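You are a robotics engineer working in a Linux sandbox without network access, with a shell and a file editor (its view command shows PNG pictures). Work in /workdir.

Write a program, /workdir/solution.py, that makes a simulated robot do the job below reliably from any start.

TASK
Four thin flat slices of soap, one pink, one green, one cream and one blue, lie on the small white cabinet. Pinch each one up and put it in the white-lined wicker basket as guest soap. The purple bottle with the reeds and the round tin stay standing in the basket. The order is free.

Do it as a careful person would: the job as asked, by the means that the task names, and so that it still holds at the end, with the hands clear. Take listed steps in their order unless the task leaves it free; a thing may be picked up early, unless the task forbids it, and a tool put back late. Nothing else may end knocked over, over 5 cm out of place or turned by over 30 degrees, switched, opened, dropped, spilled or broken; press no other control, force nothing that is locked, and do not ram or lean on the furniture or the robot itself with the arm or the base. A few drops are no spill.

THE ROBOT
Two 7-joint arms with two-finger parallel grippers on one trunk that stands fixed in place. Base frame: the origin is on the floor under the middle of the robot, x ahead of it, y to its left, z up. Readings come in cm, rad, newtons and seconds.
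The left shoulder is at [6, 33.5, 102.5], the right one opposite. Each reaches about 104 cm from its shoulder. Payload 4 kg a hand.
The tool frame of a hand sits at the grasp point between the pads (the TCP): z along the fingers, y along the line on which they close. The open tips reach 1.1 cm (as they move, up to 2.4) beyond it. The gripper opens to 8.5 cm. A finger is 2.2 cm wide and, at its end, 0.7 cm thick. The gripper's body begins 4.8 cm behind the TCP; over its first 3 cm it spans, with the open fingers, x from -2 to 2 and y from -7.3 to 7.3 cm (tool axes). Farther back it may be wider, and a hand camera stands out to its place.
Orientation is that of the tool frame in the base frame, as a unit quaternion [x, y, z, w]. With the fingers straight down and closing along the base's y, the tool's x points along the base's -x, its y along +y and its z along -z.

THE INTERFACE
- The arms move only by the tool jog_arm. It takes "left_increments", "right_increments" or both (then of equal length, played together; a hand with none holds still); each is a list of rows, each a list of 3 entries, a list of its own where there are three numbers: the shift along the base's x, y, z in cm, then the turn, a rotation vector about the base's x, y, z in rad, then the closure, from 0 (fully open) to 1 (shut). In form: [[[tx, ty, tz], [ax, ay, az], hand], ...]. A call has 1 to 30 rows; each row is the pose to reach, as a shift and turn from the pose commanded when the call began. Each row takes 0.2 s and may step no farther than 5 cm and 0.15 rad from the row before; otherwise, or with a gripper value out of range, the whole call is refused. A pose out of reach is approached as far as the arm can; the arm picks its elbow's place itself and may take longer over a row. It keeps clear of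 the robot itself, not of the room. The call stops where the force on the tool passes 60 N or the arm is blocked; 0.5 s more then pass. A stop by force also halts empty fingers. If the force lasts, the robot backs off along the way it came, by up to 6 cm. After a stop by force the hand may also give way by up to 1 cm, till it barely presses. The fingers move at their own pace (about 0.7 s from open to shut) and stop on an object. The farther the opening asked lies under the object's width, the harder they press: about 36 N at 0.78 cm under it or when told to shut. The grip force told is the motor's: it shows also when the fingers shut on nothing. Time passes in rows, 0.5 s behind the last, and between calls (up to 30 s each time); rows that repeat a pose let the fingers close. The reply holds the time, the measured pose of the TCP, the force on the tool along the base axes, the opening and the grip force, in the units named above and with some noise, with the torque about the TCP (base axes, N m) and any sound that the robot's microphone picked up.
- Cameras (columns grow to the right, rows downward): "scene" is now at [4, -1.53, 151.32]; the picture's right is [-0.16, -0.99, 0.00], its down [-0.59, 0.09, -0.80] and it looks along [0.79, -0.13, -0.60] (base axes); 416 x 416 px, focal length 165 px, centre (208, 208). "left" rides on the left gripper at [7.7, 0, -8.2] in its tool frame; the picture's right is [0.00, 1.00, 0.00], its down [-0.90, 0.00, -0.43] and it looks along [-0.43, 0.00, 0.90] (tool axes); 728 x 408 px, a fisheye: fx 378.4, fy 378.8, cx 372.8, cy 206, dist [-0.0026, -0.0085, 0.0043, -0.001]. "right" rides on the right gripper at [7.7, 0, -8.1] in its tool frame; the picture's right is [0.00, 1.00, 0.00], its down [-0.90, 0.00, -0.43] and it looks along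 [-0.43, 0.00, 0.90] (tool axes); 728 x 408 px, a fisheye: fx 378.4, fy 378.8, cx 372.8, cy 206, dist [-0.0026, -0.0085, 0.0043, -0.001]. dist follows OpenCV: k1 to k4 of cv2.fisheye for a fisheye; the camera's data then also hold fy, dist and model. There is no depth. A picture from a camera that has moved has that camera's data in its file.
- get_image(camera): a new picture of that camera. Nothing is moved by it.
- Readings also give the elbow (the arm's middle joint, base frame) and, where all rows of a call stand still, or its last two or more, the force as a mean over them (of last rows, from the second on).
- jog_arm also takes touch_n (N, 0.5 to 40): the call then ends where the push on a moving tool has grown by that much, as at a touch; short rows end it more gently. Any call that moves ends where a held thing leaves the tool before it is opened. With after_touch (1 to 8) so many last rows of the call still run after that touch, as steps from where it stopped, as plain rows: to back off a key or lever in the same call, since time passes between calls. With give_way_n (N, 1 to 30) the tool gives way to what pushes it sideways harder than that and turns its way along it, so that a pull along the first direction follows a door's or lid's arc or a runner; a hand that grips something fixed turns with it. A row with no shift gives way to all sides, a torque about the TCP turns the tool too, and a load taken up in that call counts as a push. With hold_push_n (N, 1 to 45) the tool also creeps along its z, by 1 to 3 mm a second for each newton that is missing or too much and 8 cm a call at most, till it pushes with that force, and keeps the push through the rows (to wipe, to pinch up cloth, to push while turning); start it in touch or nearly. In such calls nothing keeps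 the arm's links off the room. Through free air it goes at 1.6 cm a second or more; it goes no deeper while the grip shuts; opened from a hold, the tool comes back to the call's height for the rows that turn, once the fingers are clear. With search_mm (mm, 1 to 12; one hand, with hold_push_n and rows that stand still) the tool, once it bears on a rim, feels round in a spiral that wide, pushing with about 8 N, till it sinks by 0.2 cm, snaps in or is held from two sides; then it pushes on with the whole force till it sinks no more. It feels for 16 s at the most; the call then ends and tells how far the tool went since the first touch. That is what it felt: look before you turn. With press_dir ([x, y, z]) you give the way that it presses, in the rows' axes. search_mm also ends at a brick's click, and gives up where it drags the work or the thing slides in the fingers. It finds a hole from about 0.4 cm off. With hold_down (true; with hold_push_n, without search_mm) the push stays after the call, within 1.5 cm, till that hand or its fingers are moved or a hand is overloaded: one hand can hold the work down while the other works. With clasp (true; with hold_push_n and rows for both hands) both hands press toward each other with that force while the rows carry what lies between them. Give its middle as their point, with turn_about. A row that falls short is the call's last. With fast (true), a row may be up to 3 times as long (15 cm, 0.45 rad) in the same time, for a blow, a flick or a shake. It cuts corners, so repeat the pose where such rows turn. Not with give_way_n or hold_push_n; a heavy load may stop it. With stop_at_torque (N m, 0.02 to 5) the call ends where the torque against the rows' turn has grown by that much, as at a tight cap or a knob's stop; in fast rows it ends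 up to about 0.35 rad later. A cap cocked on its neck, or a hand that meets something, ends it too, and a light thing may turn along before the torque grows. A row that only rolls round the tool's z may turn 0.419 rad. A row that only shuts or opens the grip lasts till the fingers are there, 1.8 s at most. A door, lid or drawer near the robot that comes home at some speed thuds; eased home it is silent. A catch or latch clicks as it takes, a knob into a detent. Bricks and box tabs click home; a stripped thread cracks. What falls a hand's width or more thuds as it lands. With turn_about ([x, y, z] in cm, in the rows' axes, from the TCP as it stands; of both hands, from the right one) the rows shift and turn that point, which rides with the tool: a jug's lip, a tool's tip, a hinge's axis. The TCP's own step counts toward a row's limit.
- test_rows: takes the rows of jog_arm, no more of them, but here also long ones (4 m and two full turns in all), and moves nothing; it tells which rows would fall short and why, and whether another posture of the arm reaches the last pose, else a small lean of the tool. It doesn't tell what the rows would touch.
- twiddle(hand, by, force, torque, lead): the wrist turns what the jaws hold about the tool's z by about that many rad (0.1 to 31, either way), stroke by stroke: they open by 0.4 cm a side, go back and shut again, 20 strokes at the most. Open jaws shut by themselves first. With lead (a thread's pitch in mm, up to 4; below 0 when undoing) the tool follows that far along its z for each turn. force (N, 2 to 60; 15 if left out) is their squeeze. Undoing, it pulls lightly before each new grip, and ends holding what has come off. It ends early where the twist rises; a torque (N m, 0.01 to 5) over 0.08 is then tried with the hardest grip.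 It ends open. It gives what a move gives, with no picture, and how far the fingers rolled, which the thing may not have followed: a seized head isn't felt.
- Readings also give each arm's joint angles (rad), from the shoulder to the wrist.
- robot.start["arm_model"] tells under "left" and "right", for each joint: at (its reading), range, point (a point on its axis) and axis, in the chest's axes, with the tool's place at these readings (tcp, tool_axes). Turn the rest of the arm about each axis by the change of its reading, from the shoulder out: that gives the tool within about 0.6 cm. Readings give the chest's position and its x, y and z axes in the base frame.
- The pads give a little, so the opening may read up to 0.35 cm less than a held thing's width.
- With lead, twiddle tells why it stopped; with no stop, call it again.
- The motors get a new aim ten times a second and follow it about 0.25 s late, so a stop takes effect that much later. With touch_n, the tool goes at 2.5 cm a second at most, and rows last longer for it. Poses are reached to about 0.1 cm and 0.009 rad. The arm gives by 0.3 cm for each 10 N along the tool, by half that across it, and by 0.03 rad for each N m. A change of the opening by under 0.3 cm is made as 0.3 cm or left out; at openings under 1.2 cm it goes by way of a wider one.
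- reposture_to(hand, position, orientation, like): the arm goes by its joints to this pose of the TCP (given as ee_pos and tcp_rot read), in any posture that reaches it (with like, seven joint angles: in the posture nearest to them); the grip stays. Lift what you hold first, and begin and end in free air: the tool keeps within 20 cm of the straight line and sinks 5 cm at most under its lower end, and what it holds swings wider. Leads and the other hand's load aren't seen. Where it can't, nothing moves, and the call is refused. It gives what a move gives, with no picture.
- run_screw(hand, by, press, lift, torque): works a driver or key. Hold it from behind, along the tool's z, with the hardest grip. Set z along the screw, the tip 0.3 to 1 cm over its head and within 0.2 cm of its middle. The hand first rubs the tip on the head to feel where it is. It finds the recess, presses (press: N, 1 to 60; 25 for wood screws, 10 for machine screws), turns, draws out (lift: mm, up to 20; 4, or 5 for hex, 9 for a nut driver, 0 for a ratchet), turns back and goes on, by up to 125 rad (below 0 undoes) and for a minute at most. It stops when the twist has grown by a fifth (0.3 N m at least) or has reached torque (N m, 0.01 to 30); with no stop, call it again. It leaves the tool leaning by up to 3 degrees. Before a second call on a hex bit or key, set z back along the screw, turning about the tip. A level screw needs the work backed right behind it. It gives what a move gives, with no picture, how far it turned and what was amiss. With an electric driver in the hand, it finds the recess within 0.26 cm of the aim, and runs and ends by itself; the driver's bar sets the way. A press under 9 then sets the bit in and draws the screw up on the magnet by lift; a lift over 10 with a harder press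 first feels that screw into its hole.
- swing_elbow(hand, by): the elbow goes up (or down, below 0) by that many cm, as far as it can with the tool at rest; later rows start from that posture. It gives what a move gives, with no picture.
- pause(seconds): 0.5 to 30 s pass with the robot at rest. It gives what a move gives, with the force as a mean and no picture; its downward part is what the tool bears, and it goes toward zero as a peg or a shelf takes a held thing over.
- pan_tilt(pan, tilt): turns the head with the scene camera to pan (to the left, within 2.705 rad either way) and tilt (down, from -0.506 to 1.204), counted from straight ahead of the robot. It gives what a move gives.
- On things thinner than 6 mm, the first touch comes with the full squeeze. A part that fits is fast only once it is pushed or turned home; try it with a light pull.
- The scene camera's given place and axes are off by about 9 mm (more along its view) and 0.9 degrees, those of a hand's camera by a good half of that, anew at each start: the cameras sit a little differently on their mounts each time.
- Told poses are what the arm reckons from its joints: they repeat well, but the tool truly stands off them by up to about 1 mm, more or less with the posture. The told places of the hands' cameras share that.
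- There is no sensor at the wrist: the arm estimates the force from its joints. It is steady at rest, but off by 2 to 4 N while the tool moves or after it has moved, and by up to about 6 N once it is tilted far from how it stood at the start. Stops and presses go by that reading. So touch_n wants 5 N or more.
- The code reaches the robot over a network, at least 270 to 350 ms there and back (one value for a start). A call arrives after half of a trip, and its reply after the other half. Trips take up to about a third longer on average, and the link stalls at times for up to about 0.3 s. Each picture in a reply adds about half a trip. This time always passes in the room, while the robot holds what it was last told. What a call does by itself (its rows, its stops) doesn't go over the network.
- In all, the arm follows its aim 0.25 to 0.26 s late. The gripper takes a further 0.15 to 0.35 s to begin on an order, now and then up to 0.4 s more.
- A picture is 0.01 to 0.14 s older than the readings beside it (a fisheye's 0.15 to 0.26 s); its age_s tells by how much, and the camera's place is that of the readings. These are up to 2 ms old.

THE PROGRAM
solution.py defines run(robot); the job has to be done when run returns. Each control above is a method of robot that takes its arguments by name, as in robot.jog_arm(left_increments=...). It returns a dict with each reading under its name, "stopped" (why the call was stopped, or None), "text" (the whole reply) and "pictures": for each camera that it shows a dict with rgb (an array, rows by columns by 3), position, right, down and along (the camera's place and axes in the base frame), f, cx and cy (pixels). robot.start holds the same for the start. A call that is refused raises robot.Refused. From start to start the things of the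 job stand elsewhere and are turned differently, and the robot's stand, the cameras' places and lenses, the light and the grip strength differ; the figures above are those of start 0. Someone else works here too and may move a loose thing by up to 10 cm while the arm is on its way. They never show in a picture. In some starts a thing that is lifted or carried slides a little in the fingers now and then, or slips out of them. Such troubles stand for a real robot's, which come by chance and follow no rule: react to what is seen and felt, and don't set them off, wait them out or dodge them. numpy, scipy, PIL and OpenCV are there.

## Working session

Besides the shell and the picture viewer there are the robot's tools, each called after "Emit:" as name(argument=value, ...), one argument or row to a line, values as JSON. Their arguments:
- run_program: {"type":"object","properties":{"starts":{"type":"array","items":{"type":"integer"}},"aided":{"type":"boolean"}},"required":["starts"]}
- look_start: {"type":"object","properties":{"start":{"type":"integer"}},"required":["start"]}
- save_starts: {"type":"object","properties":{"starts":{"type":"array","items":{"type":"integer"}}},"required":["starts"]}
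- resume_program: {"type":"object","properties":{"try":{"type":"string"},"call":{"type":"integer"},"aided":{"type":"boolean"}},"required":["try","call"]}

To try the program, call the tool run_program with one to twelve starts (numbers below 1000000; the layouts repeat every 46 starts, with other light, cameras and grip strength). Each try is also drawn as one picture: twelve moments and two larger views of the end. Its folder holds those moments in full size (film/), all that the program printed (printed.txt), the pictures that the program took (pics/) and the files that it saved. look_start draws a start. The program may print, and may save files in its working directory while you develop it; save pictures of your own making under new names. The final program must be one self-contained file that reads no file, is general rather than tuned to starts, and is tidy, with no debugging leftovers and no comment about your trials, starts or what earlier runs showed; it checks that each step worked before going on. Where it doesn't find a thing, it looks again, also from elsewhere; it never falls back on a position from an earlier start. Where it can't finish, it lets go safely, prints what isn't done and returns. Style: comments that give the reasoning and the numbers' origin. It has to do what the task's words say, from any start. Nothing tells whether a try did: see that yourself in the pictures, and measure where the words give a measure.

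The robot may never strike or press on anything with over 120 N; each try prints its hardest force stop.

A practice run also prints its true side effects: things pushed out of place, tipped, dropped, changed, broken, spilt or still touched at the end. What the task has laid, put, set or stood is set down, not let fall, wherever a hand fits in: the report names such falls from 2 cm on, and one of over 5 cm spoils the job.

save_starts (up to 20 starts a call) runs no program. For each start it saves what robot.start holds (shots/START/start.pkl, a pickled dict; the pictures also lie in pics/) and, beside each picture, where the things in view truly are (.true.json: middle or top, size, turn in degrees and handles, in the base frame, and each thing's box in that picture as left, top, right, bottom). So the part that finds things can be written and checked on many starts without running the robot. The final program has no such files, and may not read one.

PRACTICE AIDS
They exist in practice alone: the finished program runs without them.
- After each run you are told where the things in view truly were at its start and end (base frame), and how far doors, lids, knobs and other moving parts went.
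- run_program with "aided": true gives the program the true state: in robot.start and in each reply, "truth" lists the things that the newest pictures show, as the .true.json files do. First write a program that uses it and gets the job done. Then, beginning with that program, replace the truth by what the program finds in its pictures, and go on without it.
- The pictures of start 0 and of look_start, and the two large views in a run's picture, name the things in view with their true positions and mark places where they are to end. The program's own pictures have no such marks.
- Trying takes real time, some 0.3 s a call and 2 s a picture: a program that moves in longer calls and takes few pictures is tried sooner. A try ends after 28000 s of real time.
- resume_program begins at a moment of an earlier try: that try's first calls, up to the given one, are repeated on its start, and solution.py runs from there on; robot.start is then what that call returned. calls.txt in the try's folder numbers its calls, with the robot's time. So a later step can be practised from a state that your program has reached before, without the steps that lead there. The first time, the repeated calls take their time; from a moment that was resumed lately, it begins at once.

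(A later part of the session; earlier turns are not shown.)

```bash
cd /workdir/dev; ls; cat build.sh; wc -l src/*.py; cat src/10_head.py src/20_model.py
```

```text
ba.py
base.py
build.sh
cam.py
cream.npy
data.py
drop.py
e30.py
e31.py
e32.py
edge.py
ev0.pkl
ev1.pkl
exp.py
fingerfit.py
hook.py
kin.py
lib.py
lib_021.py
mont.py
move.py
plan0.py
s.sh
simplan.py
src
src_021
src_bak1
stress.py
sub.py
survey_job.py
t.py
t10.py
t11.py
t12.py
t13.py
t14.py
t15.py
t2.py
t20.py
t21.py
t22.py
t23.py
t24.py
t25.py
t26.py
t27.py
t28.py
t29.py
t3.py
t30.py
t4.py
t5.py
t6.py
t7.py
t8.py
t9.py
truth_job.py
wall.py
x0left.npy
#!/bin/bash
cd /workdir/dev; cat src/*.py > lib.py; cat lib.py "$@" > /workdir/solution.py; python3 -m py_compile /workdir/solution.py; rm -rf /workdir/__pycache__
  127 src/10_head.py
  318 src/20_model.py
  234 src/30_plan.py
  122 src/40_view.py
  284 src/50_find.py
  347 src/60_job.py
 1432 total
"""Pinch four slices of soap off the cabinet and lay them in the wicker basket.

The hand cameras find the cabinet's top, the basket, the tin, the bottle and the
slices. Every pose is then planned against a model of these things and of the
hand: the basket is barely wider than the hand and slides under about 2 N, which
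is less than the arm can feel, so only geometry can keep the hand off it.

Lengths are in cm, angles in rad, and places in the base frame. A "spot" is
(x, y, yaw) of a thing that stands or lies level.
"""
from collections import Counter, namedtuple
from functools import lru_cache

import cv2
import numpy as np
from scipy.optimize import minimize
from scipy.spatial.transform import Rotation

# Sizes of the furniture and of the things, as measured on them. Where they stand is found
# anew each time.
TOP_Z = 78.2                      # height of the cabinet's top
TOP_HALF = (10.15, 19.3)          # its half depth (towards the wall) and half width
BASKET_HALF = (8.5, 10.0)         # outside; the short way points towards the wall
BASKET_INSIDE = (8.0, 9.5)
BASKET_BEVEL = 2.6                # how much of each side a corner cuts off
FLOOR_Z = TOP_Z + 0.5             # the basket's floor
RIM_Z = TOP_Z + 8.8
TIN_RADIUS, TIN_HALF = 4.4, 1.4   # the tin stands on its edge
TIN_Z = FLOOR_Z + 4.2             # height of its axis
BOTTLE_RADIUS = 2.2
REEDS_Z = TOP_Z + 24.5            # where the reeds end
FLOWER_RADIUS = 3.8               # the flower among them, about the bottle's axis
FLOWER_Z, FLOWER_HALF = TOP_Z + 16.9, 3.4
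SLICE = np.array([4.0, 2.6, 1.0])
ON_EDGE = SLICE[[0, 2, 1]]        # how a slice may come to stand if it falls
COLOURS = ("pink", "green", "cream", "blue")

OPEN = 8.5                        # widest opening of a gripper
DOWN = np.diag([-1.0, 1.0, -1.0])  # tool axes with the fingers straight down
UP = np.array([0.0, 0.0, 1.0])
SQUARE = np.array([(1, 1, 0), (1, -1, 0), (-1, -1, 0), (-1, 1, 0), (1, 1, 0)], float)
CAMERA_AT = np.array([7.7, 0.0, -8.1])   # a hand camera in the tool frame ...
CAMERA_AXES = np.array([[0.0, 1.0, 0.0], [-0.9026, 0.0, -0.4305],
                        [-0.4305, 0.0, 0.9026]]).T  # ... and its right, down and along


class Trouble(Exception):
    """A step could not be planned or did not work."""


# --------------------------------------------------------------------------- geometry

def wrap(angle, period=2 * np.pi):
    return (angle + period / 2) % period - period / 2


def over(value, limit=0.0):
    """By how much a value exceeds a limit; zero where it does not."""
    return np.maximum(value - limit, 0.0)


def dot(a, b):
    return (a * b).sum(-1)


def length(vectors):
    return np.sqrt(dot(vectors, vectors))


def unit(vectors):
    return vectors / (length(vectors)[..., None] + 1e-12)


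def local(points, spot):
    """The x and y of points in the frame of a spot."""
    x, y = points[..., 0] - spot[0], points[..., 1] - spot[1]
    c, s = np.cos(spot[2]), np.sin(spot[2])
    return c * x + s * y, c * y - s * x


def put(shape, spots):
    """Points (m, 3) given in a thing's frame, for the thing at spots (..., 3): (..., m, 3)."""
    shape, spots = np.asarray(shape, float), np.asarray(spots, float)[..., None, :]
    c, s = np.cos(spots[..., 2]), np.sin(spots[..., 2])
    x = spots[..., 0] + c * shape[..., 0] - s * shape[..., 1]
    y = spots[..., 1] + s * shape[..., 0] + c * shape[..., 1]
    return np.stack([x, y, np.broadcast_to(shape[..., 2], x.shape)], -1)


def both(a, b):
    """Signed distance to a solid bounded at right angles by two surfaces at distances a, b."""
    return np.sqrt(over(a) ** 2 + over(b) ** 2) + np.minimum(np.maximum(a, b), 0.0)


def off_rectangle(points, spot, half):
    """Signed level distance from a rectangle."""
    x, y = local(points, spot)
    return both(abs(x) - half[0], abs(y) - half[1])


def grid(*axes):
    return np.stack(np.meshgrid(*axes, indexing="ij"), -1).reshape(-1, len(axes)).astype(float)


def polyline(corners, spacing):
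    corners = np.array(corners, float)
    return np.vstack([np.linspace(a, b, int(np.ceil(length(b - a) / spacing)), endpoint=False)
                      for a, b in zip(corners, corners[1:])] + [corners[-1:]])


def evolve(cost, low, high, seeds=None, draws=400, rounds=16):
    """Differential evolution in a box. cost takes (n, k) values; gives (best, its cost)."""
    random = np.random.default_rng(0)
    low, high = np.array(low, float), np.array(high, float)
    values = random.uniform(low, high, (draws, len(low)))
    if seeds is not None:
        values = np.vstack([values, np.clip(seeds, low, high)])
    costs = np.concatenate([cost(values[i:i + 500]) for i in range(0, len(values), 500)])
    for _ in range(rounds):
        keep = np.argsort(costs)[:24]
        values, costs = values[keep], costs[keep]
        a, b, c = (values[random.integers(0, n, 120)] for n in (8, 24, 24))
        new = np.clip(a + random.uniform(0.3, 1.1, (120, 1)) * (b - c), low, high)
        values, costs = np.vstack([values, new]), np.concatenate([costs, cost(new)])
    return values[costs.argmin()], float(costs.min())


# --------------------------------------------------------------------------- hand and room
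# A "pose" of a hand is six numbers: the TCP, the lean of the fingers from straight down
# (a level rotation vector) and the spin about them. The spin is not wrapped, so a straight
# line between two poses never turns the last joint across its stop.

POSE_SCALE = np.array([1, 1, 1, 15, 15, 8])   # about the cm that the hand's far parts move by each


def axes_of(poses):
    flat = poses.reshape(-1, 6)
    turn = (Rotation.from_rotvec(flat[:, 3:] * (1, 1, 0))
            * Rotation.from_rotvec(flat[:, 3:] * (0, 0, 1)))
    return (turn.as_matrix() @ DOWN).reshape(poses.shape[:-1] + (3, 3))


def tilted(yaw, roll, pitch):
    """Tool axes. Pitch turns about the closing line; roll lifts one finger over the other."""
    return Rotation.from_euler("ZXY", np.stack([yaw, roll, pitch], -1)).as_matrix() @ DOWN


def carried(shape, poses):
    """Points (m, 3) of the tool frame, for the tool at poses (..., 6): (..., m, 3)."""
    return shape @ np.swapaxes(axes_of(poses), -1, -2) + poses[..., None, :3]


def shifted(poses, shift):
    return np.concatenate([poses[..., :3] + shift, poses[..., 3:]], -1)


def link(gap):
    """Sideways and forward extent of a finger's 5.71 cm parallel link (a Robotiq 2F-85)."""
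    side = 3.76 - (OPEN - gap) / 2
    return side, np.sqrt(5.71 ** 2 - side ** 2)


def tip_reach(gap):
    """How far the tips lie beyond the TCP: 1.1 cm when open, 2.5 cm when nearly shut."""
    return link(gap)[1] - 3.2


@lru_cache(maxsize=None)
def hand_points(gap):
    """Points on the hand's surface in the tool frame, close together on the fingers."""
    side, forward = link(gap)
    tip, pad = tip_reach(gap), gap / 2
    swing = np.arctan2(*link(OPEN)) - np.arctan2(side, forward) - 0.13
    pivot = np.array([3.06, -8.3])
    knuckle = pivot + 3.18 * np.array([np.cos(swing), np.sin(swing)])
    joint = pivot + (side, forward)
    outlines = [  # half thickness in x and outline in (y, z)
        (1.1, [(pad, tip - 3.75), (pad, tip), (pad + 0.7, tip), (pad + 0.7, tip - 3.75)]),
        (0.8, [(pad + 0.8, tip), (pad + 1.3, tip - 0.6), (pad + 1.4, tip - 3.0),
               joint + (0.3, 0.6)]),                                  # back of the finger
        (1.35, [joint + (0.3, 0.6), joint + (0.65, 0), knuckle + (0.65, 0),
                knuckle - (0, 0.65)]),                                # outer link
        (1.95, [(side + 0.7, forward - 7.7), (side + 1.3, forward - 7.1),
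                (side + 1.9, forward - 7.7), (1.9, -7.7)]),           # inner link
        (2.0, [(0, -4.8), (2.3, -5.2), (4.2, -8.2), (3.6, -9.8)])]    # palm
    parts = []
    for half, corners in outlines:
        y, z = polyline(corners, 0.8).T
        parts += [np.c_[np.full(len(y), x), sign * y, z] for x in (-half, half) for sign in (-1, 1)]
    turn = np.linspace(0, 2 * np.pi, 16, endpoint=False)
    for z in (-9.8, -12, -15, -18, -21, -24, -28, -32):               # flange and wrist
        radius = np.interp(-z, (20, 28), (3.7, 4.8))
        parts.append(np.c_[radius * np.cos(turn), radius * np.sin(turn), np.full(16, z)])
    parts.append(grid((-5.4, -4.2, -3), (-2, -0.7, 0.7, 2), (-12, -8)))        # box on the back
    parts.append(grid((4, 6.8), np.linspace(-4.6, 4.6, 5), (-15.7, -13.5)))    # bar on the wrist
    parts.append(grid((-1.6, 0, 1.6), (-1.3, 0, 1.3), (-2.7, 0)) @ CAMERA_AXES.T + CAMERA_AT)
    return np.vstack(parts)


CUBE_POINTS = grid(np.linspace(-0.5, 0.5, 5), (-0.5, 0, 0.5), (-0.5, 0.5))
SLICE_POINTS = CUBE_POINTS * SLICE
Load = namedtuple("Load", "colour width points")   # a held slice; its points in the tool frame


class Room:
    """What is known of the things: spots of the top, basket, tin and bottle, and the slices."""

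    def __init__(self):
        self.top = self.basket = self.tin = self.bottle = None
        self.surveyed = False   # whether these four spots can be relied on
        self.slices = {}   # colour: x, y, yaw and the height of what it lies on
        self.sizes = dict.fromkeys(COLOURS, SLICE)   # length, width and height, as each lies

    def in_basket(self, colour):
        return (colour in self.slices
                and off_rectangle(self.slices[colour], self.basket, BASKET_INSIDE) < 0)

    def move_basket(self, spot):
        """The slices in the basket go along with it; those outside have to be found anew."""
        self.slices = {colour: np.r_[put([(*local(old, self.basket), 0)], spot)[0, :2],
                                     old[2] + spot[2] - self.basket[2], old[3]]
                       for colour, old in self.slices.items() if self.in_basket(colour)}
        self.basket = spot

    def ground(self, points, margin, but=()):
        """Height of the top, of the basket's floor or of the slices in it, under points."""
        height = np.where(off_rectangle(points, self.basket, BASKET_HALF) < 0, FLOOR_Z, TOP_Z)
        for colour, spot in self.slices.items():
            if colour not in but and self.in_basket(colour):
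                on = off_rectangle(points, spot, self.sizes[colour] / 2) < margin
                height = np.where(on, np.maximum(height, spot[3] + self.sizes[colour][2]), height)
        return height

    def settle(self, spots, but=()):
        """Spots (n, 3) of a slice, with the height of what it would lie on added."""
        return np.c_[spots, self.ground(put(0.6 * SLICE_POINTS[::2], spots), 0.0, but).max(1)]

    def off_tin(self, points):
        x, y = local(points, self.tin)
        return both(np.hypot(x, over(points[..., 2], TIN_Z)) - TIN_RADIUS, abs(y) - TIN_HALF)

    def off_bottle(self, points):
        radius, z = length(points[..., :2] - self.bottle[:2]), points[..., 2]
        return np.minimum(both(radius - BOTTLE_RADIUS, z - REEDS_Z),
                          both(radius - FLOWER_RADIUS, abs(z - FLOWER_Z) - FLOWER_HALF))

    def off_slices(self, points, but=None):
        distance = np.full(points.shape[:-1], 50.0)
        for colour, spot in self.slices.items():
            if colour != but:
                size = self.sizes[colour]
                distance = np.minimum(distance, both(off_rectangle(points, spot, size / 2),
                                                     points[..., 2] - spot[3] - size[2]))
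        return distance

    def off_top(self, points):
        if self.top is None:
            return points[..., 2] - TOP_Z
        return both(off_rectangle(points, self.top, TOP_HALF), points[..., 2] - TOP_Z)

    def clearance(self, points, inside=False):
        """Distance from all that stands up. With inside, the basket's hollow is the only
        free space under its rim; otherwise the basket counts as a solid block."""
        z = points[..., 2]
        if not self.surveyed:   # the reeds may be anywhere over the basket
            things = [both(off_rectangle(points, self.basket, BASKET_HALF), z - REEDS_Z), z - RIM_Z]
        elif inside:
            a, b = (half - abs(at) for half, at in zip(BASKET_INSIDE, local(points, self.basket)))
            lining = both(np.minimum.reduce([a, b, (a + b - BASKET_BEVEL) / np.sqrt(2)]), z - RIM_Z)
            # A graze of the lining does no harm, while the tin may tip: pass nearer the lining.
            things = [lining + 0.45, self.off_tin(points), self.off_bottle(points)]
        else:
            things = [both(off_rectangle(points, self.basket, BASKET_HALF), z - RIM_Z - 0.2),
                      self.off_bottle(points)]
        # The wall is 1.8 cm behind the cabinet. The washbasin begins 8 cm to its right, with
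        # toothbrushes on its back ledge, and clothes, 32 cm deep, hang from 26 cm to its left.
        x, y = local(points, self.basket if self.top is None else self.top)
        wall = (BASKET_HALF[0] - 1.0 if self.top is None else TOP_HALF[0] + 1.8) - x
        clothes = both(TOP_HALF[1] + 26 - y, wall - 32)
        basin = both(y + TOP_HALF[1] + 8, z - TOP_Z - 5)
        brushes = both(both(y + TOP_HALF[1] + 10, -x), z - TOP_Z - 25)
        return np.minimum.reduce([*things, wall, clothes, basin, brushes])


class Arm:
    """One arm: what it can reach, and its moves."""

    def __init__(self, robot, name):
        self.robot, self.name = robot, name
        self.side = 1 if name == "left" else -1
        model = robot.start["arm_model"][name]
        joints = np.array(model["point"] + [model["tcp"]])
        self.shoulder = joints[1] + robot.start["chest position"]
        self.upper, self.fore, self.hand = length(np.diff(joints[[1, 3, 5, 7]], axis=0))
        self.reply = robot.start
        self.opening = self.gap   # the opening last asked for
        self.load = None          # the slice between the fingers
        self.rest = None          # the pose in which it waits while the other arm works
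        self.keep_off = np.full((1, 3), 500.0)   # points along the other arm, where that rests
        # The told TCP and the told camera differ by a small fixed shift. Things are measured
        # by the camera, so the TCP's readings are brought into line with it.
        self.bias = np.zeros(3)
        camera = robot.start["pictures"][name]["position"]
        self.bias = np.clip(camera - carried(CAMERA_AT[None], self.pose)[0], -0.3, 0.3)

    def reading(self, key):
        return self.reply[f"{self.name}_{key}"]

    @property
    def gap(self):
        return float(self.reading("finger_gap"))

    @property
    def pose(self):
        axes = Rotation.from_quat(self.reading("tcp_rot")).as_matrix()
        place = np.array(self.reading("ee_pos")) + self.bias
        return self.poses_for(place[None], axes[None], self.reading("joint angles")[6])[0]

    def poses_for(self, places, axes, last_joint=0.0):
        """Poses from TCPs and tool axes, with the spin that has the last joint nearest a value."""
        fingers = axes[:, :, 2]
        lean = unit(np.cross(-UP, fingers)) * np.arccos(np.clip(-fingers[:, 2:], -1, 1))
        rest = Rotation.from_rotvec(-lean).as_matrix() @ axes @ DOWN
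        poses = np.c_[places, lean[:, :2], np.arctan2(rest[:, 1, 0], rest[:, 0, 0])]
        turns = np.round((self.posture(poses)[2] - last_joint) / (2 * np.pi))
        poses[:, 5] += self.side * 2 * np.pi * turns
        return poses

    def posture(self, poses):
        """Wrist, elbow and the last joint's angle, with the elbow on top."""
        axes = axes_of(poses)
        fingers, closing = axes[..., 2], axes[..., 1]
        wrist = poses[..., :3] - self.hand * fingers
        way = unit(wrist - self.shoulder)
        span = np.clip(length(wrist - self.shoulder), 25, self.upper + self.fore)[..., None]
        out = (span ** 2 + self.upper ** 2 - self.fore ** 2) / (2 * span)
        elbow = (self.shoulder + out * way
                 + np.sqrt(over(self.upper ** 2 - out ** 2)) * unit(UP - way * way[..., 2:]))
        hinge = unit(np.cross(wrist - elbow, fingers))
        twist = np.arctan2(dot(np.cross(closing, hinge), fingers), dot(closing, hinge))
        rough = poses[..., 5] - np.arctan2(way[..., 1], way[..., 0])
        return wrist, elbow, np.pi - self.side * (rough + wrap(twist - rough))

    def elbow_angle(self, poses):
        span = length(poses[..., :3] - self.hand * axes_of(poses)[..., 2] - self.shoulder)
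        cosine = (span ** 2 - self.upper ** 2 - self.fore ** 2) / (2 * self.upper * self.fore)
        return np.arccos(np.clip(cosine, -1, 1))

    def strain(self, poses, room):
        """Zero where the arm takes the poses with ease; else about the cm that are lacking."""
        wrist, elbow, last = self.posture(poses)
        span, ahead = length(wrist - self.shoulder), unit((wrist - self.shoulder) * (1, 1, 0))
        forearm, fingers = unit(wrist - elbow), unit(poses[..., :3] - wrist)
        bend = np.arccos(dot(forearm, fingers))
        nod = dot(np.cross(forearm, fingers), np.cross(UP, ahead))
        bones = np.stack([wrist + share * (elbow - wrist) for share in (0, 0.3, 0.6)])
        apart = length(np.stack([*bones, poses[..., :3]])[..., None, :] - self.keep_off)
        # A straight elbow, a straight wrist or an upright upper arm would let the joints beside
        # them spin round. The wrist's stops lie at 2.04 and 3.05 rad.
        spare = self.upper + self.fore - span
        return (over(0.4 - spare) + 0.06 * over(1.2 - spare) + 10 * over(0.3 - nod)
                + 0.5 * over(5 - dot(elbow - self.shoulder, ahead))
                + over(30 - span) + 10 * (over(bend, 1.9) + over(abs(last), 2.75))
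                + over(7 - room.clearance(bones).min(0)) + over(20 - apart.min((0, -1))))

    def shape(self):
        """Points of the hand as it now is, with what it holds."""
        points = hand_points(round(float(np.clip(self.gap, 0, OPEN)), 1))
        return points if self.load is None else np.vstack([points, self.load.points])

    def rows(self, poses):
        now = self.pose
        turns = Rotation.from_matrix(axes_of(poses) @ axes_of(now).T).as_rotvec()
        closure = float(np.clip(1 - self.opening / OPEN, 0, 1))
        return {f"{self.name}_increments": [[(pose - now)[:3].tolist(), turn.tolist(), closure]
                                            for pose, turn in zip(poses, turns)]}

    def jog(self, poses, **options):
        """One call of jog_arm, with a row for each pose; tells why it stopped early, if it did."""
        self.reply = self.robot.jog_arm(**self.rows(poses), **options)
        return self.reply["stopped"]

    def check_reach(self, poses):
        """An arm that falls short leaves the planned way, so ask first. The plans have the
        elbow on top; where it has sunk to one side, raising it brings the poses into reach."""
        for _ in range(3):
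            if "short" not in self.robot.test_rows(**self.rows(poses))["text"]:
                return
            self.reply = self.robot.swing_elbow(hand=self.name, by=5)
        raise Trouble(f"a pose is out of the {self.name} arm's reach")

    def move(self, *corners, step=2.5):
        """Go through poses in straight lines, about step cm a row, easing in and out."""
        path = polyline([self.pose, *corners], 0.1)
        moves = np.diff(path, axis=0)
        turn = length(moves[:, 3:5]) + abs(moves[:, 5])
        # A nearly straight elbow has to swing fast for a small move; it gets the time for that.
        swing = abs(np.diff(self.elbow_angle(path)))
        needs = np.max([length(moves[:, :3]) / step, turn / 0.12, swing / (0.04 * step)], 0)
        marks = np.r_[0, np.cumsum(needs)]
        count = int(np.ceil(marks[-1])) + 2
        pace = np.minimum(np.minimum(np.arange(count), np.arange(count)[::-1]) + 1, 3)
        at = np.cumsum(pace) / pace.sum() * marks[-1]
        rows = np.stack([np.interp(at, marks, column) for column in path.T], -1)
        for part in np.array_split(rows, int(np.ceil(count / 24))):   # under half a turn a call
            self.check_reach(part)
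            stopped = self.jog(part)
            self.check_load()
            if stopped or length((self.pose - part[-1]) * POSE_SCALE) > 1.5:
                raise Trouble(f"the {self.name} hand did not arrive: {stopped or 'it fell short'}")

    def withdraw(self, *corners):
        """Back out of a narrow place slowly, and all the way even if the load is lost."""
        try:
            self.move(*corners, step=1.0)
        except Trouble:
            self.move(corners[-1], step=1.0)
            raise

    def check_load(self):
        """Fingers that have lost their slice close by the 0.8 cm that they were pressing in."""
        if self.load and self.reply["stopped"]:
            self.grip(self.opening)   # a stop comes before they have had the time for that
        if self.load and self.gap < self.load.width - 0.5:
            colour, self.load = self.load.colour, None
            raise Trouble(f"the {colour} slice slipped out of the fingers")

    def feel(self, goal, beyond):
        """Approach a pose at which the hand or its load should touch down, and go on by up to
        beyond cm till it does. Tells how far over the pose the hand has stopped."""
        ends = np.array([shifted(goal, 1.0 * UP), shifted(goal, -beyond * UP)])
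        self.check_reach(ends)
        # The force reads up to 4 N off in motion. The last centimetre goes straight down, so
        # that nothing is shoved aside, and so slowly that the lag adds only about 4 N.
        for end, step, force in zip(ends, (0.35, 0.1), (8, 6)):
            count = int(np.clip(np.ceil(length(end[:3] - self.pose[:3]) / step), 1, 30))
            if self.jog(np.linspace(self.pose, end, count + 1)[1:], touch_n=force):
                break
        return self.pose[2] - goal[2]

    def grip(self, opening):
        self.opening = opening
        self.jog(np.repeat(self.pose[None], 3, 0))
```

```bash
cd /workdir/dev; cat src/60_job.py
```

```text
# --------------------------------------------------------------------------- the job
# A "station" is a place for a hand camera, then places that it should show; in the basket's frame.

FRONT = {"left": [(-28, 16, 112), (0, -20, 79), (0, 14, 79)],
         "right": [(-28, -24, 112), (0, -20, 79), (0, 14, 79)]}
OVER_TOP = [[(-15, -17, 103), (-10, -20, 79), (10, -20, 79), (0, 4, 82)],
            [(-3, -16, 110), (-10, -20, 79), (10, -20, 79), (0, 6, 82)],
            [(-15, 15, 103), (-10, 14, 79), (10, 14, 79), (0, -6, 82)],
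            [(-2, 13, 110), (-10, 14, 79), (10, 14, 79), (0, -8, 82)]]
OVER_BASKET = [[(-3, 4, 112), (0, 10, 84), (0, -10, 84)],
               [(0, 6.5, 104), (4, 4, 80), (-4, 4, 80)],
               [(-4, -5, 110), (-4, -5, 80), (4, -5, 80)]]
ROUND_BASKET = [[(-22, 0, 102), (-12, -8, 79), (-12, 8, 79)],
                [(4, -18, 104), (10, -10, 79), (4, -20, 79)],
                [(4, 17, 104), (10, 9, 79), (4, 14, 79)]]

BASKET_MATCH = 0.8   # the basket gives over 1.1, wood or cloth about half of that
PART_MATCH = 0.3     # the top, the bottle and the tin show half of their outline or more
CLEAR_MATCH = 0.58   # a slice in full view gives about 0.8, things that resemble one up to 0.5
FAINT_MATCH = 0.4    # is worth a closer look, where no station shows anything better
TRACE_MATCH = 0.25   # is left even of cream in glare; it counts only just where one is expected
RELAY_COST = 2.0     # what a plan must gain to be worth a second pinch
HOPELESS = 12.0      # a plan that costs more has the hand in something, or out of reach
TRIES = 6            # failed steps after which a slice is left alone


class Job:
    def __init__(self, robot):
        self.robot, self.room = robot, Room()
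        self.arms = [Arm(robot, name) for name in ("left", "right")]
        self.active = self.arms[0]
        self.mounts = {}            # arm: the error of its camera's mount
        self.failures = Counter()   # by colour, and by (colour, arm, quarter) of a pinch
        self.relays = Counter()     # how often each slice was handed over

    # ----- looking

    def other(self, arm):
        return self.arms[arm is self.arms[0]]

    def outside(self):
        """The slices that are neither in the basket nor in a hand."""
        held = [arm.load.colour for arm in self.arms if arm.load]
        return [colour for colour in COLOURS if not (self.room.in_basket(colour) or colour in held)]

    def park(self, arm):
        if arm.rest is not None and length(arm.pose[:3] - arm.rest[:3]) > 3:
            poses = np.repeat(arm.rest[None], 13, 0)
            poses[:, 5] = arm.pose[5] + np.linspace(-1.5, 1.5, 13)
            costs = 10 * arm.strain(poses, self.room) + abs(poses[:, 5] - arm.pose[5])
            arm.move(*plan_path(arm, self.room, poses[costs.argmin()]))

    def go(self, arm, pose):
        """One arm works at a time; the other waits at its side of the cabinet."""
        self.park(self.other(arm))
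        self.active = arm
        if length((pose - arm.pose) * POSE_SCALE) > 0.4:
            arm.move(*plan_path(arm, self.room, pose))

    def look(self, arm):
        picture = self.robot.get_image(camera=arm.name)["pictures"][arm.name]
        view = View({**picture, "camera": arm.name}, arm.gap)
        view.mount(self.mounts.get(arm, np.zeros(6)))
        return view

    def look_from(self, station, attempt=0, arms=None):
        """Take a picture at a station; each new attempt does so from a somewhat other place."""
        aside = min(attempt, 3) * np.array([-2, 3 * (-1) ** attempt, -2])
        eye, *targets = put([station[0] + aside, *station[1:]], self.room.basket)
        plans = {arm: plan_view(arm, self.room, eye, np.array(targets))
                 for arm in arms or self.arms}
        arm = min(plans, key=lambda arm: plans[arm][1] + 0.05 * length(arm.shoulder - eye)
                  + 0.5 * (arm is not self.active))
        self.go(arm, plans[arm][0])
        if arm.load is None and arm.gap < OPEN - 0.3:
            arm.grip(OPEN)   # open fingers hide least
        return self.look(arm)

    def locate(self):
        """Find the basket roughly from where the hands are, and settle where they will wait."""
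        pictures = self.robot.start["pictures"]
        views = [View(pictures["scene"])] + [View(pictures[arm.name], arm.gap) for arm in self.arms]
        spot, match = find_basket(views)
        ahead = np.arctan2(*sum(arm.pose for arm in self.arms)[1::-1])
        for pan in (0.0, 0.5, -0.5):
            if match > BASKET_MATCH:
                break
            # The hands may hide it from the head, and their own cameras look too far down.
            for arm in self.arms:
                left = np.array([-np.sin(ahead), np.cos(ahead)])
                arm.move(arm.pose + np.r_[4 * arm.side * left, 2, -0.15 * left, 0])
            self.robot.pan_tilt(pan=float(ahead + pan), tilt=0.75)
            scene = View(self.robot.get_image(camera="scene")["pictures"]["scene"])
            spot, match = find_basket([scene] + [self.look(arm) for arm in self.arms])
        if match <= BASKET_MATCH:
            raise Trouble("the basket is not to be seen")
        self.room.basket = spot
        # 41 cm from its shoulder an arm is at ease. The left one stays short of the clothes.
        for arm, aim in zip(self.arms, put([(-20, 30, 0), (-20, -48, 0)], spot)):
            out = unit((aim - arm.shoulder) * (1, 1, 0))
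            arm.rest = np.r_[arm.shoulder + 41 * out + 6 * UP, 0, 0, 0]
            self.other(arm).keep_off = polyline([arm.rest[:3], *arm.posture(arm.rest)[:2]], 10)

    def calibrate(self, views):
        """Find how the cameras sit on the hands, from views with open fingers; correct those."""
        for arm in self.arms:
            own = [view for view in views if view.picture["camera"] == arm.name]
            self.mounts[arm] = find_mount([self.robot.start["pictures"][arm.name],
                                           *(view.picture for view in own)])
            for view in own:
                view.mount(self.mounts[arm])

    def survey(self, attempt):
        """Measure the basket, the top, the bottle and the tin, then find the slices."""
        room = self.room
        views = [self.look_from(FRONT[arm.name], attempt, [arm]) for arm in self.arms]
        spot, match = find_basket(views)   # only from the front does much of the wicker show
        if match < BASKET_MATCH:
            raise Trouble("the hands' cameras do not show the basket")
        room.move_basket(spot)
        views += [self.look_from(station, attempt) for station in OVER_TOP + OVER_BASKET[:1]]
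        if not self.mounts:
            self.calibrate(views)
        room.move_basket(fit_basket(views, spot))
        (top, a), (bottle, b) = find_top(views, room.basket), find_bottle(views, room.basket)
        tin, c = find_tin(views[2:], room.basket, bottle)
        if min(a, b, c) < PART_MATCH:
            raise Trouble("the top, the bottle or the tin does not show clearly")
        room.top, room.bottle, room.tin, room.surveyed = top, bottle, tin, True
        self.note(views, self.outside(), least=FAINT_MATCH)

    def note(self, views, colours, inside=False, near=None, least=CLEAR_MATCH):
        """The best sighting of each colour. Those that are good enough are entered in the room."""
        room, best = self.room, {}
        upset = [colour for colour in colours if self.failures[colour]]
        for size, sought in ((SLICE, colours), (ON_EDGE, upset)):
            found = find_slices(views, room, sought, size, inside, near) if sought else {}
            for colour, sighting in found.items():
                if colour not in best or sighting.match > best[colour].match:
                    best[colour] = sighting
        for colour, (spot, size, match) in best.items():
            if match > least:
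                room.slices[colour], room.sizes[colour] = spot, size
        return best

    def search(self, colour, laid=False):
        """Look for a slice from one station after another, the nearest to the hand first, till
        it shows clearly. One that has just been laid in the basket is sought there alone."""
        room, views, sightings = self.room, [], []
        place = np.array(local(self.active.pose, room.basket))
        stations = OVER_BASKET if laid else OVER_BASKET + OVER_TOP + ROUND_BASKET
        for station in sorted(stations, key=lambda station: length(place - station[0][:2])):
            views.append(self.look_from(station, self.failures[colour]))
            sightings.append(self.note(views[-3:], [colour], inside=True)[colour])
            if not laid:
                sightings.append(self.note(views[-3:], {colour, *self.outside()})[colour])
            if colour in room.slices:
                return True
        spot, size, match = max(sightings, key=lambda sighting: sighting.match)
        if match > FAINT_MATCH:
            room.slices[colour], room.sizes[colour] = spot, size
        return colour in room.slices

    def check_basket(self, arm):
        """Make sure that the tin, and with it the basket, is still where it was measured.
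        The fingers may hide too much of it, so in doubt look again from higher up."""
        if tin_in_place(self.look(arm), self.room):
            return
        if not tin_in_place(self.look_from(OVER_BASKET[0], arms=[arm]), self.room):
            self.room.surveyed = False
            raise Trouble("the basket or the tin is not where it was")

    # ----- handling

    def laying_costs(self):
        """What it would cost each arm to lay the next slice in the basket."""
        load = Load(None, SLICE[1], SLICE_POINTS + (tip_reach(SLICE[1]) - SLICE[2] / 2) * UP)
        return {arm: SetDown(arm, self.room, load).cost for arm in self.arms}

    def choose(self, colours):
        """The easiest pinch. Slices that are hemmed in get room as the others go."""
        laying = self.laying_costs()
        pinches = [Pinch(arm, self.room, colour, self.room.slices[colour], [quarter])
                   for arm in self.arms for colour in colours for quarter in range(4)]
        return min(pinches, key=lambda pinch: (
            pinch.cost + min(laying[pinch.arm], min(laying.values()) + RELAY_COST)
            + 0.5 * self.failures[pinch.colour, pinch.arm, pinch.quarter]))

    def aim(self, pinch):
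        """Hover over the slice and look again, since anything may have moved meanwhile.
        Gives the corrected pinch."""
        room, arm, colour = self.room, pinch.arm, pinch.colour
        for _ in range(3):
            arm.opening = pinch.opening
            self.go(arm, pinch.hover)
            spot, size, match = self.note([self.look(arm)], [colour], near=pinch.spot)[colour]
            spot[2] = pinch.spot[2] + wrap(spot[2] - pinch.spot[2], np.pi)
            unmoved = length((spot - pinch.spot)[:3] * (1, 1, 3)) < 1.0 and size is pinch.size
            if match <= (TRACE_MATCH if unmoved else CLEAR_MATCH):
                if self.failures[colour] >= 2:
                    return pinch   # the searches keep showing it here, so let the grip tell
                del room.slices[colour]
                raise Trouble(f"the {colour} slice does not show where it was")
            if match <= CLEAR_MATCH:   # a faint outline is no more exact than the earlier ones
                spot = (spot + pinch.spot) / 2
            old, pinch = pinch, Pinch(arm, room, colour, spot, [pinch.quarter])
            if pinch.cost > old.cost + 2:
                break
            if unmoved:
                return pinch
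        raise Trouble(f"the {colour} slice lies otherwise than thought")

    def take(self, pinch):
        room, arm, colour = self.room, pinch.arm, pinch.colour
        self.go(arm, pinch.hover)
        if abs(arm.gap - pinch.opening) > 0.3:
            arm.grip(pinch.opening)
        try:
            if arm.feel(pinch.pose, 0.5) > 0.5:
                del room.slices[colour]
                raise Trouble(f"a finger came down on something by the {colour} slice")
            # The tips swing forward as they close; rise by that, and by the arm's give.
            rise = tip_reach(pinch.width) - tip_reach(pinch.opening) + 0.1
            arm.move(shifted(arm.pose, rise * UP))
            arm.grip(pinch.width - 0.8)   # 0.8 cm under the width gives the full force
            if abs(arm.gap - pinch.width) > 0.45:
                arm.grip(pinch.opening)
                del room.slices[colour]
                raise Trouble(f"the fingers did not close squarely on the {colour} slice")
            # The pads have centred the slice between them and turned it parallel to them.
            axes = axes_of(arm.pose)
            yaw = np.arctan2(-axes[0, 1], axes[1, 1]) + pinch.quarter * np.pi / 2
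            points = put(CUBE_POINTS * pinch.size, (0, 0, yaw)) + pinch.middle
            points = (points - arm.pose[:3]) @ axes
            arm.load = Load(colour, pinch.width, points - points.mean(0) * (0, 1, 0))
            del room.slices[colour]
        finally:
            arm.withdraw(shifted(arm.pose, 0.5 * UP), pinch.hover)

    def lay(self, arm, down):
        """Set the load down by feel, and open the fingers only once it bears on something."""
        colour = arm.load.colour
        try:
            pile = down.spot[3] - (FLOOR_Z if down.inside else TOP_Z)
            early = arm.feel(down.pose, 0.8 + pile)
            arm.check_load()
            # A slide in the fingers or one more slice explain 1.5 cm; both at once are rare.
            if early > (1.5 if self.failures[colour] < 2 else 2.5):
                raise Trouble(f"the {colour} slice met something on its way down")
            arm.move(shifted(arm.pose, 0.08 * UP))
            arm.load = None
            arm.grip(down.opening)
        finally:
            arm.withdraw(down.hover)

    def lay_on_top(self, arm, taker):
        room, colour = self.room, arm.load.colour
        down = plan_relay(arm, taker, room)
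        self.go(arm, down.hover)
        self.note([self.look(arm)], self.outside())
        if room.off_slices(np.r_[down.spot[:2], TOP_Z]) < 2.8:
            raise Trouble("another slice lies where this one was to go")
        self.lay(arm, down)
        room.slices[colour] = down.spot

    def deliver(self, arm):
        """Lay the load in the basket, or on the top if it gets in much better after a new pinch."""
        room, colour = self.room, arm.load.colour
        down, laying = SetDown(arm, room, arm.load), self.laying_costs()
        best = min(laying, key=laying.get)
        if (down.cost > min(laying[best] + RELAY_COST * (1 + self.relays[colour]), HOPELESS)
                or self.failures[colour] >= TRIES):
            self.lay_on_top(arm, best)
            self.failures[colour] += self.relays[colour]
            self.relays[colour] += 1
            return
        self.go(arm, down.hover)
        self.check_basket(arm)
        self.go(arm, down.hover)
        self.lay(arm, down)
        if not self.search(colour, laid=True):
            print(f"The {colour} slice was let go in the basket, but does not show clearly there.")
            room.slices[colour] = down.spot

    def top_is_clear(self):
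        self.note([self.look_from(station) for station in OVER_TOP[::-1]], COLOURS)
        return not self.outside()

    def work(self):
        """Do whatever step the state of things calls for, till none is left."""
        room = self.room
        self.locate()
        while self.failures[None] < TRIES:
            holder = next((arm for arm in self.arms if arm.load), None)
            todo = [colour for colour in COLOURS
                    if not room.in_basket(colour) and self.failures[colour] < TRIES]
            lost = [colour for colour in todo if colour not in room.slices]
            blame = [None]
            try:
                if not room.surveyed:
                    self.survey(self.failures[None])
                elif holder:
                    blame = [holder.load.colour if holder.load.colour in todo else None]
                    self.deliver(holder)
                elif lost:
                    blame = lost[:1]
                    if not self.search(lost[0]):
                        raise Trouble(f"the {lost[0]} slice is nowhere to be seen")
                elif todo:
                    pinch = self.choose(todo)
                    blame = [pinch.colour, (pinch.colour, pinch.arm, pinch.quarter)]
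                    if pinch.cost > HOPELESS:
                        raise Trouble(f"no hand gets at the {pinch.colour} slice")
                    self.take(self.aim(pinch))
                elif self.outside() or self.top_is_clear():
                    return
                else:
                    raise Trouble("a slice still lies on the top")
            except (Trouble, self.robot.Refused) as trouble:
                print(f"Trouble: {trouble}.")
                self.failures.update(blame)

    def finish(self):
        """Put down what is still held, take the hands away and tell what is not done."""
        # For laying a slice on the open top, the last survey that succeeded is good enough.
        self.room.surveyed = self.room.top is not None
        for arm in (self.active, self.other(self.active)):
            for _ in range(2):
                try:
                    if arm.load:
                        self.lay_on_top(arm, arm)
                    self.park(arm)
                    break
                except (Trouble, self.robot.Refused) as trouble:
                    print(f"Trouble in clearing the {arm.name} hand: {trouble}.")
        left = [colour for colour in COLOURS if not self.room.in_basket(colour)]
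        print(f"Not in the basket: {', '.join(left)}." if left else "All four are in the basket.")


def run(robot):
    job = Job(robot)
    try:
        job.work()
    except (Trouble, robot.Refused) as trouble:
        print(f"Cannot go on: {trouble}.")
    finally:
        job.finish()
```

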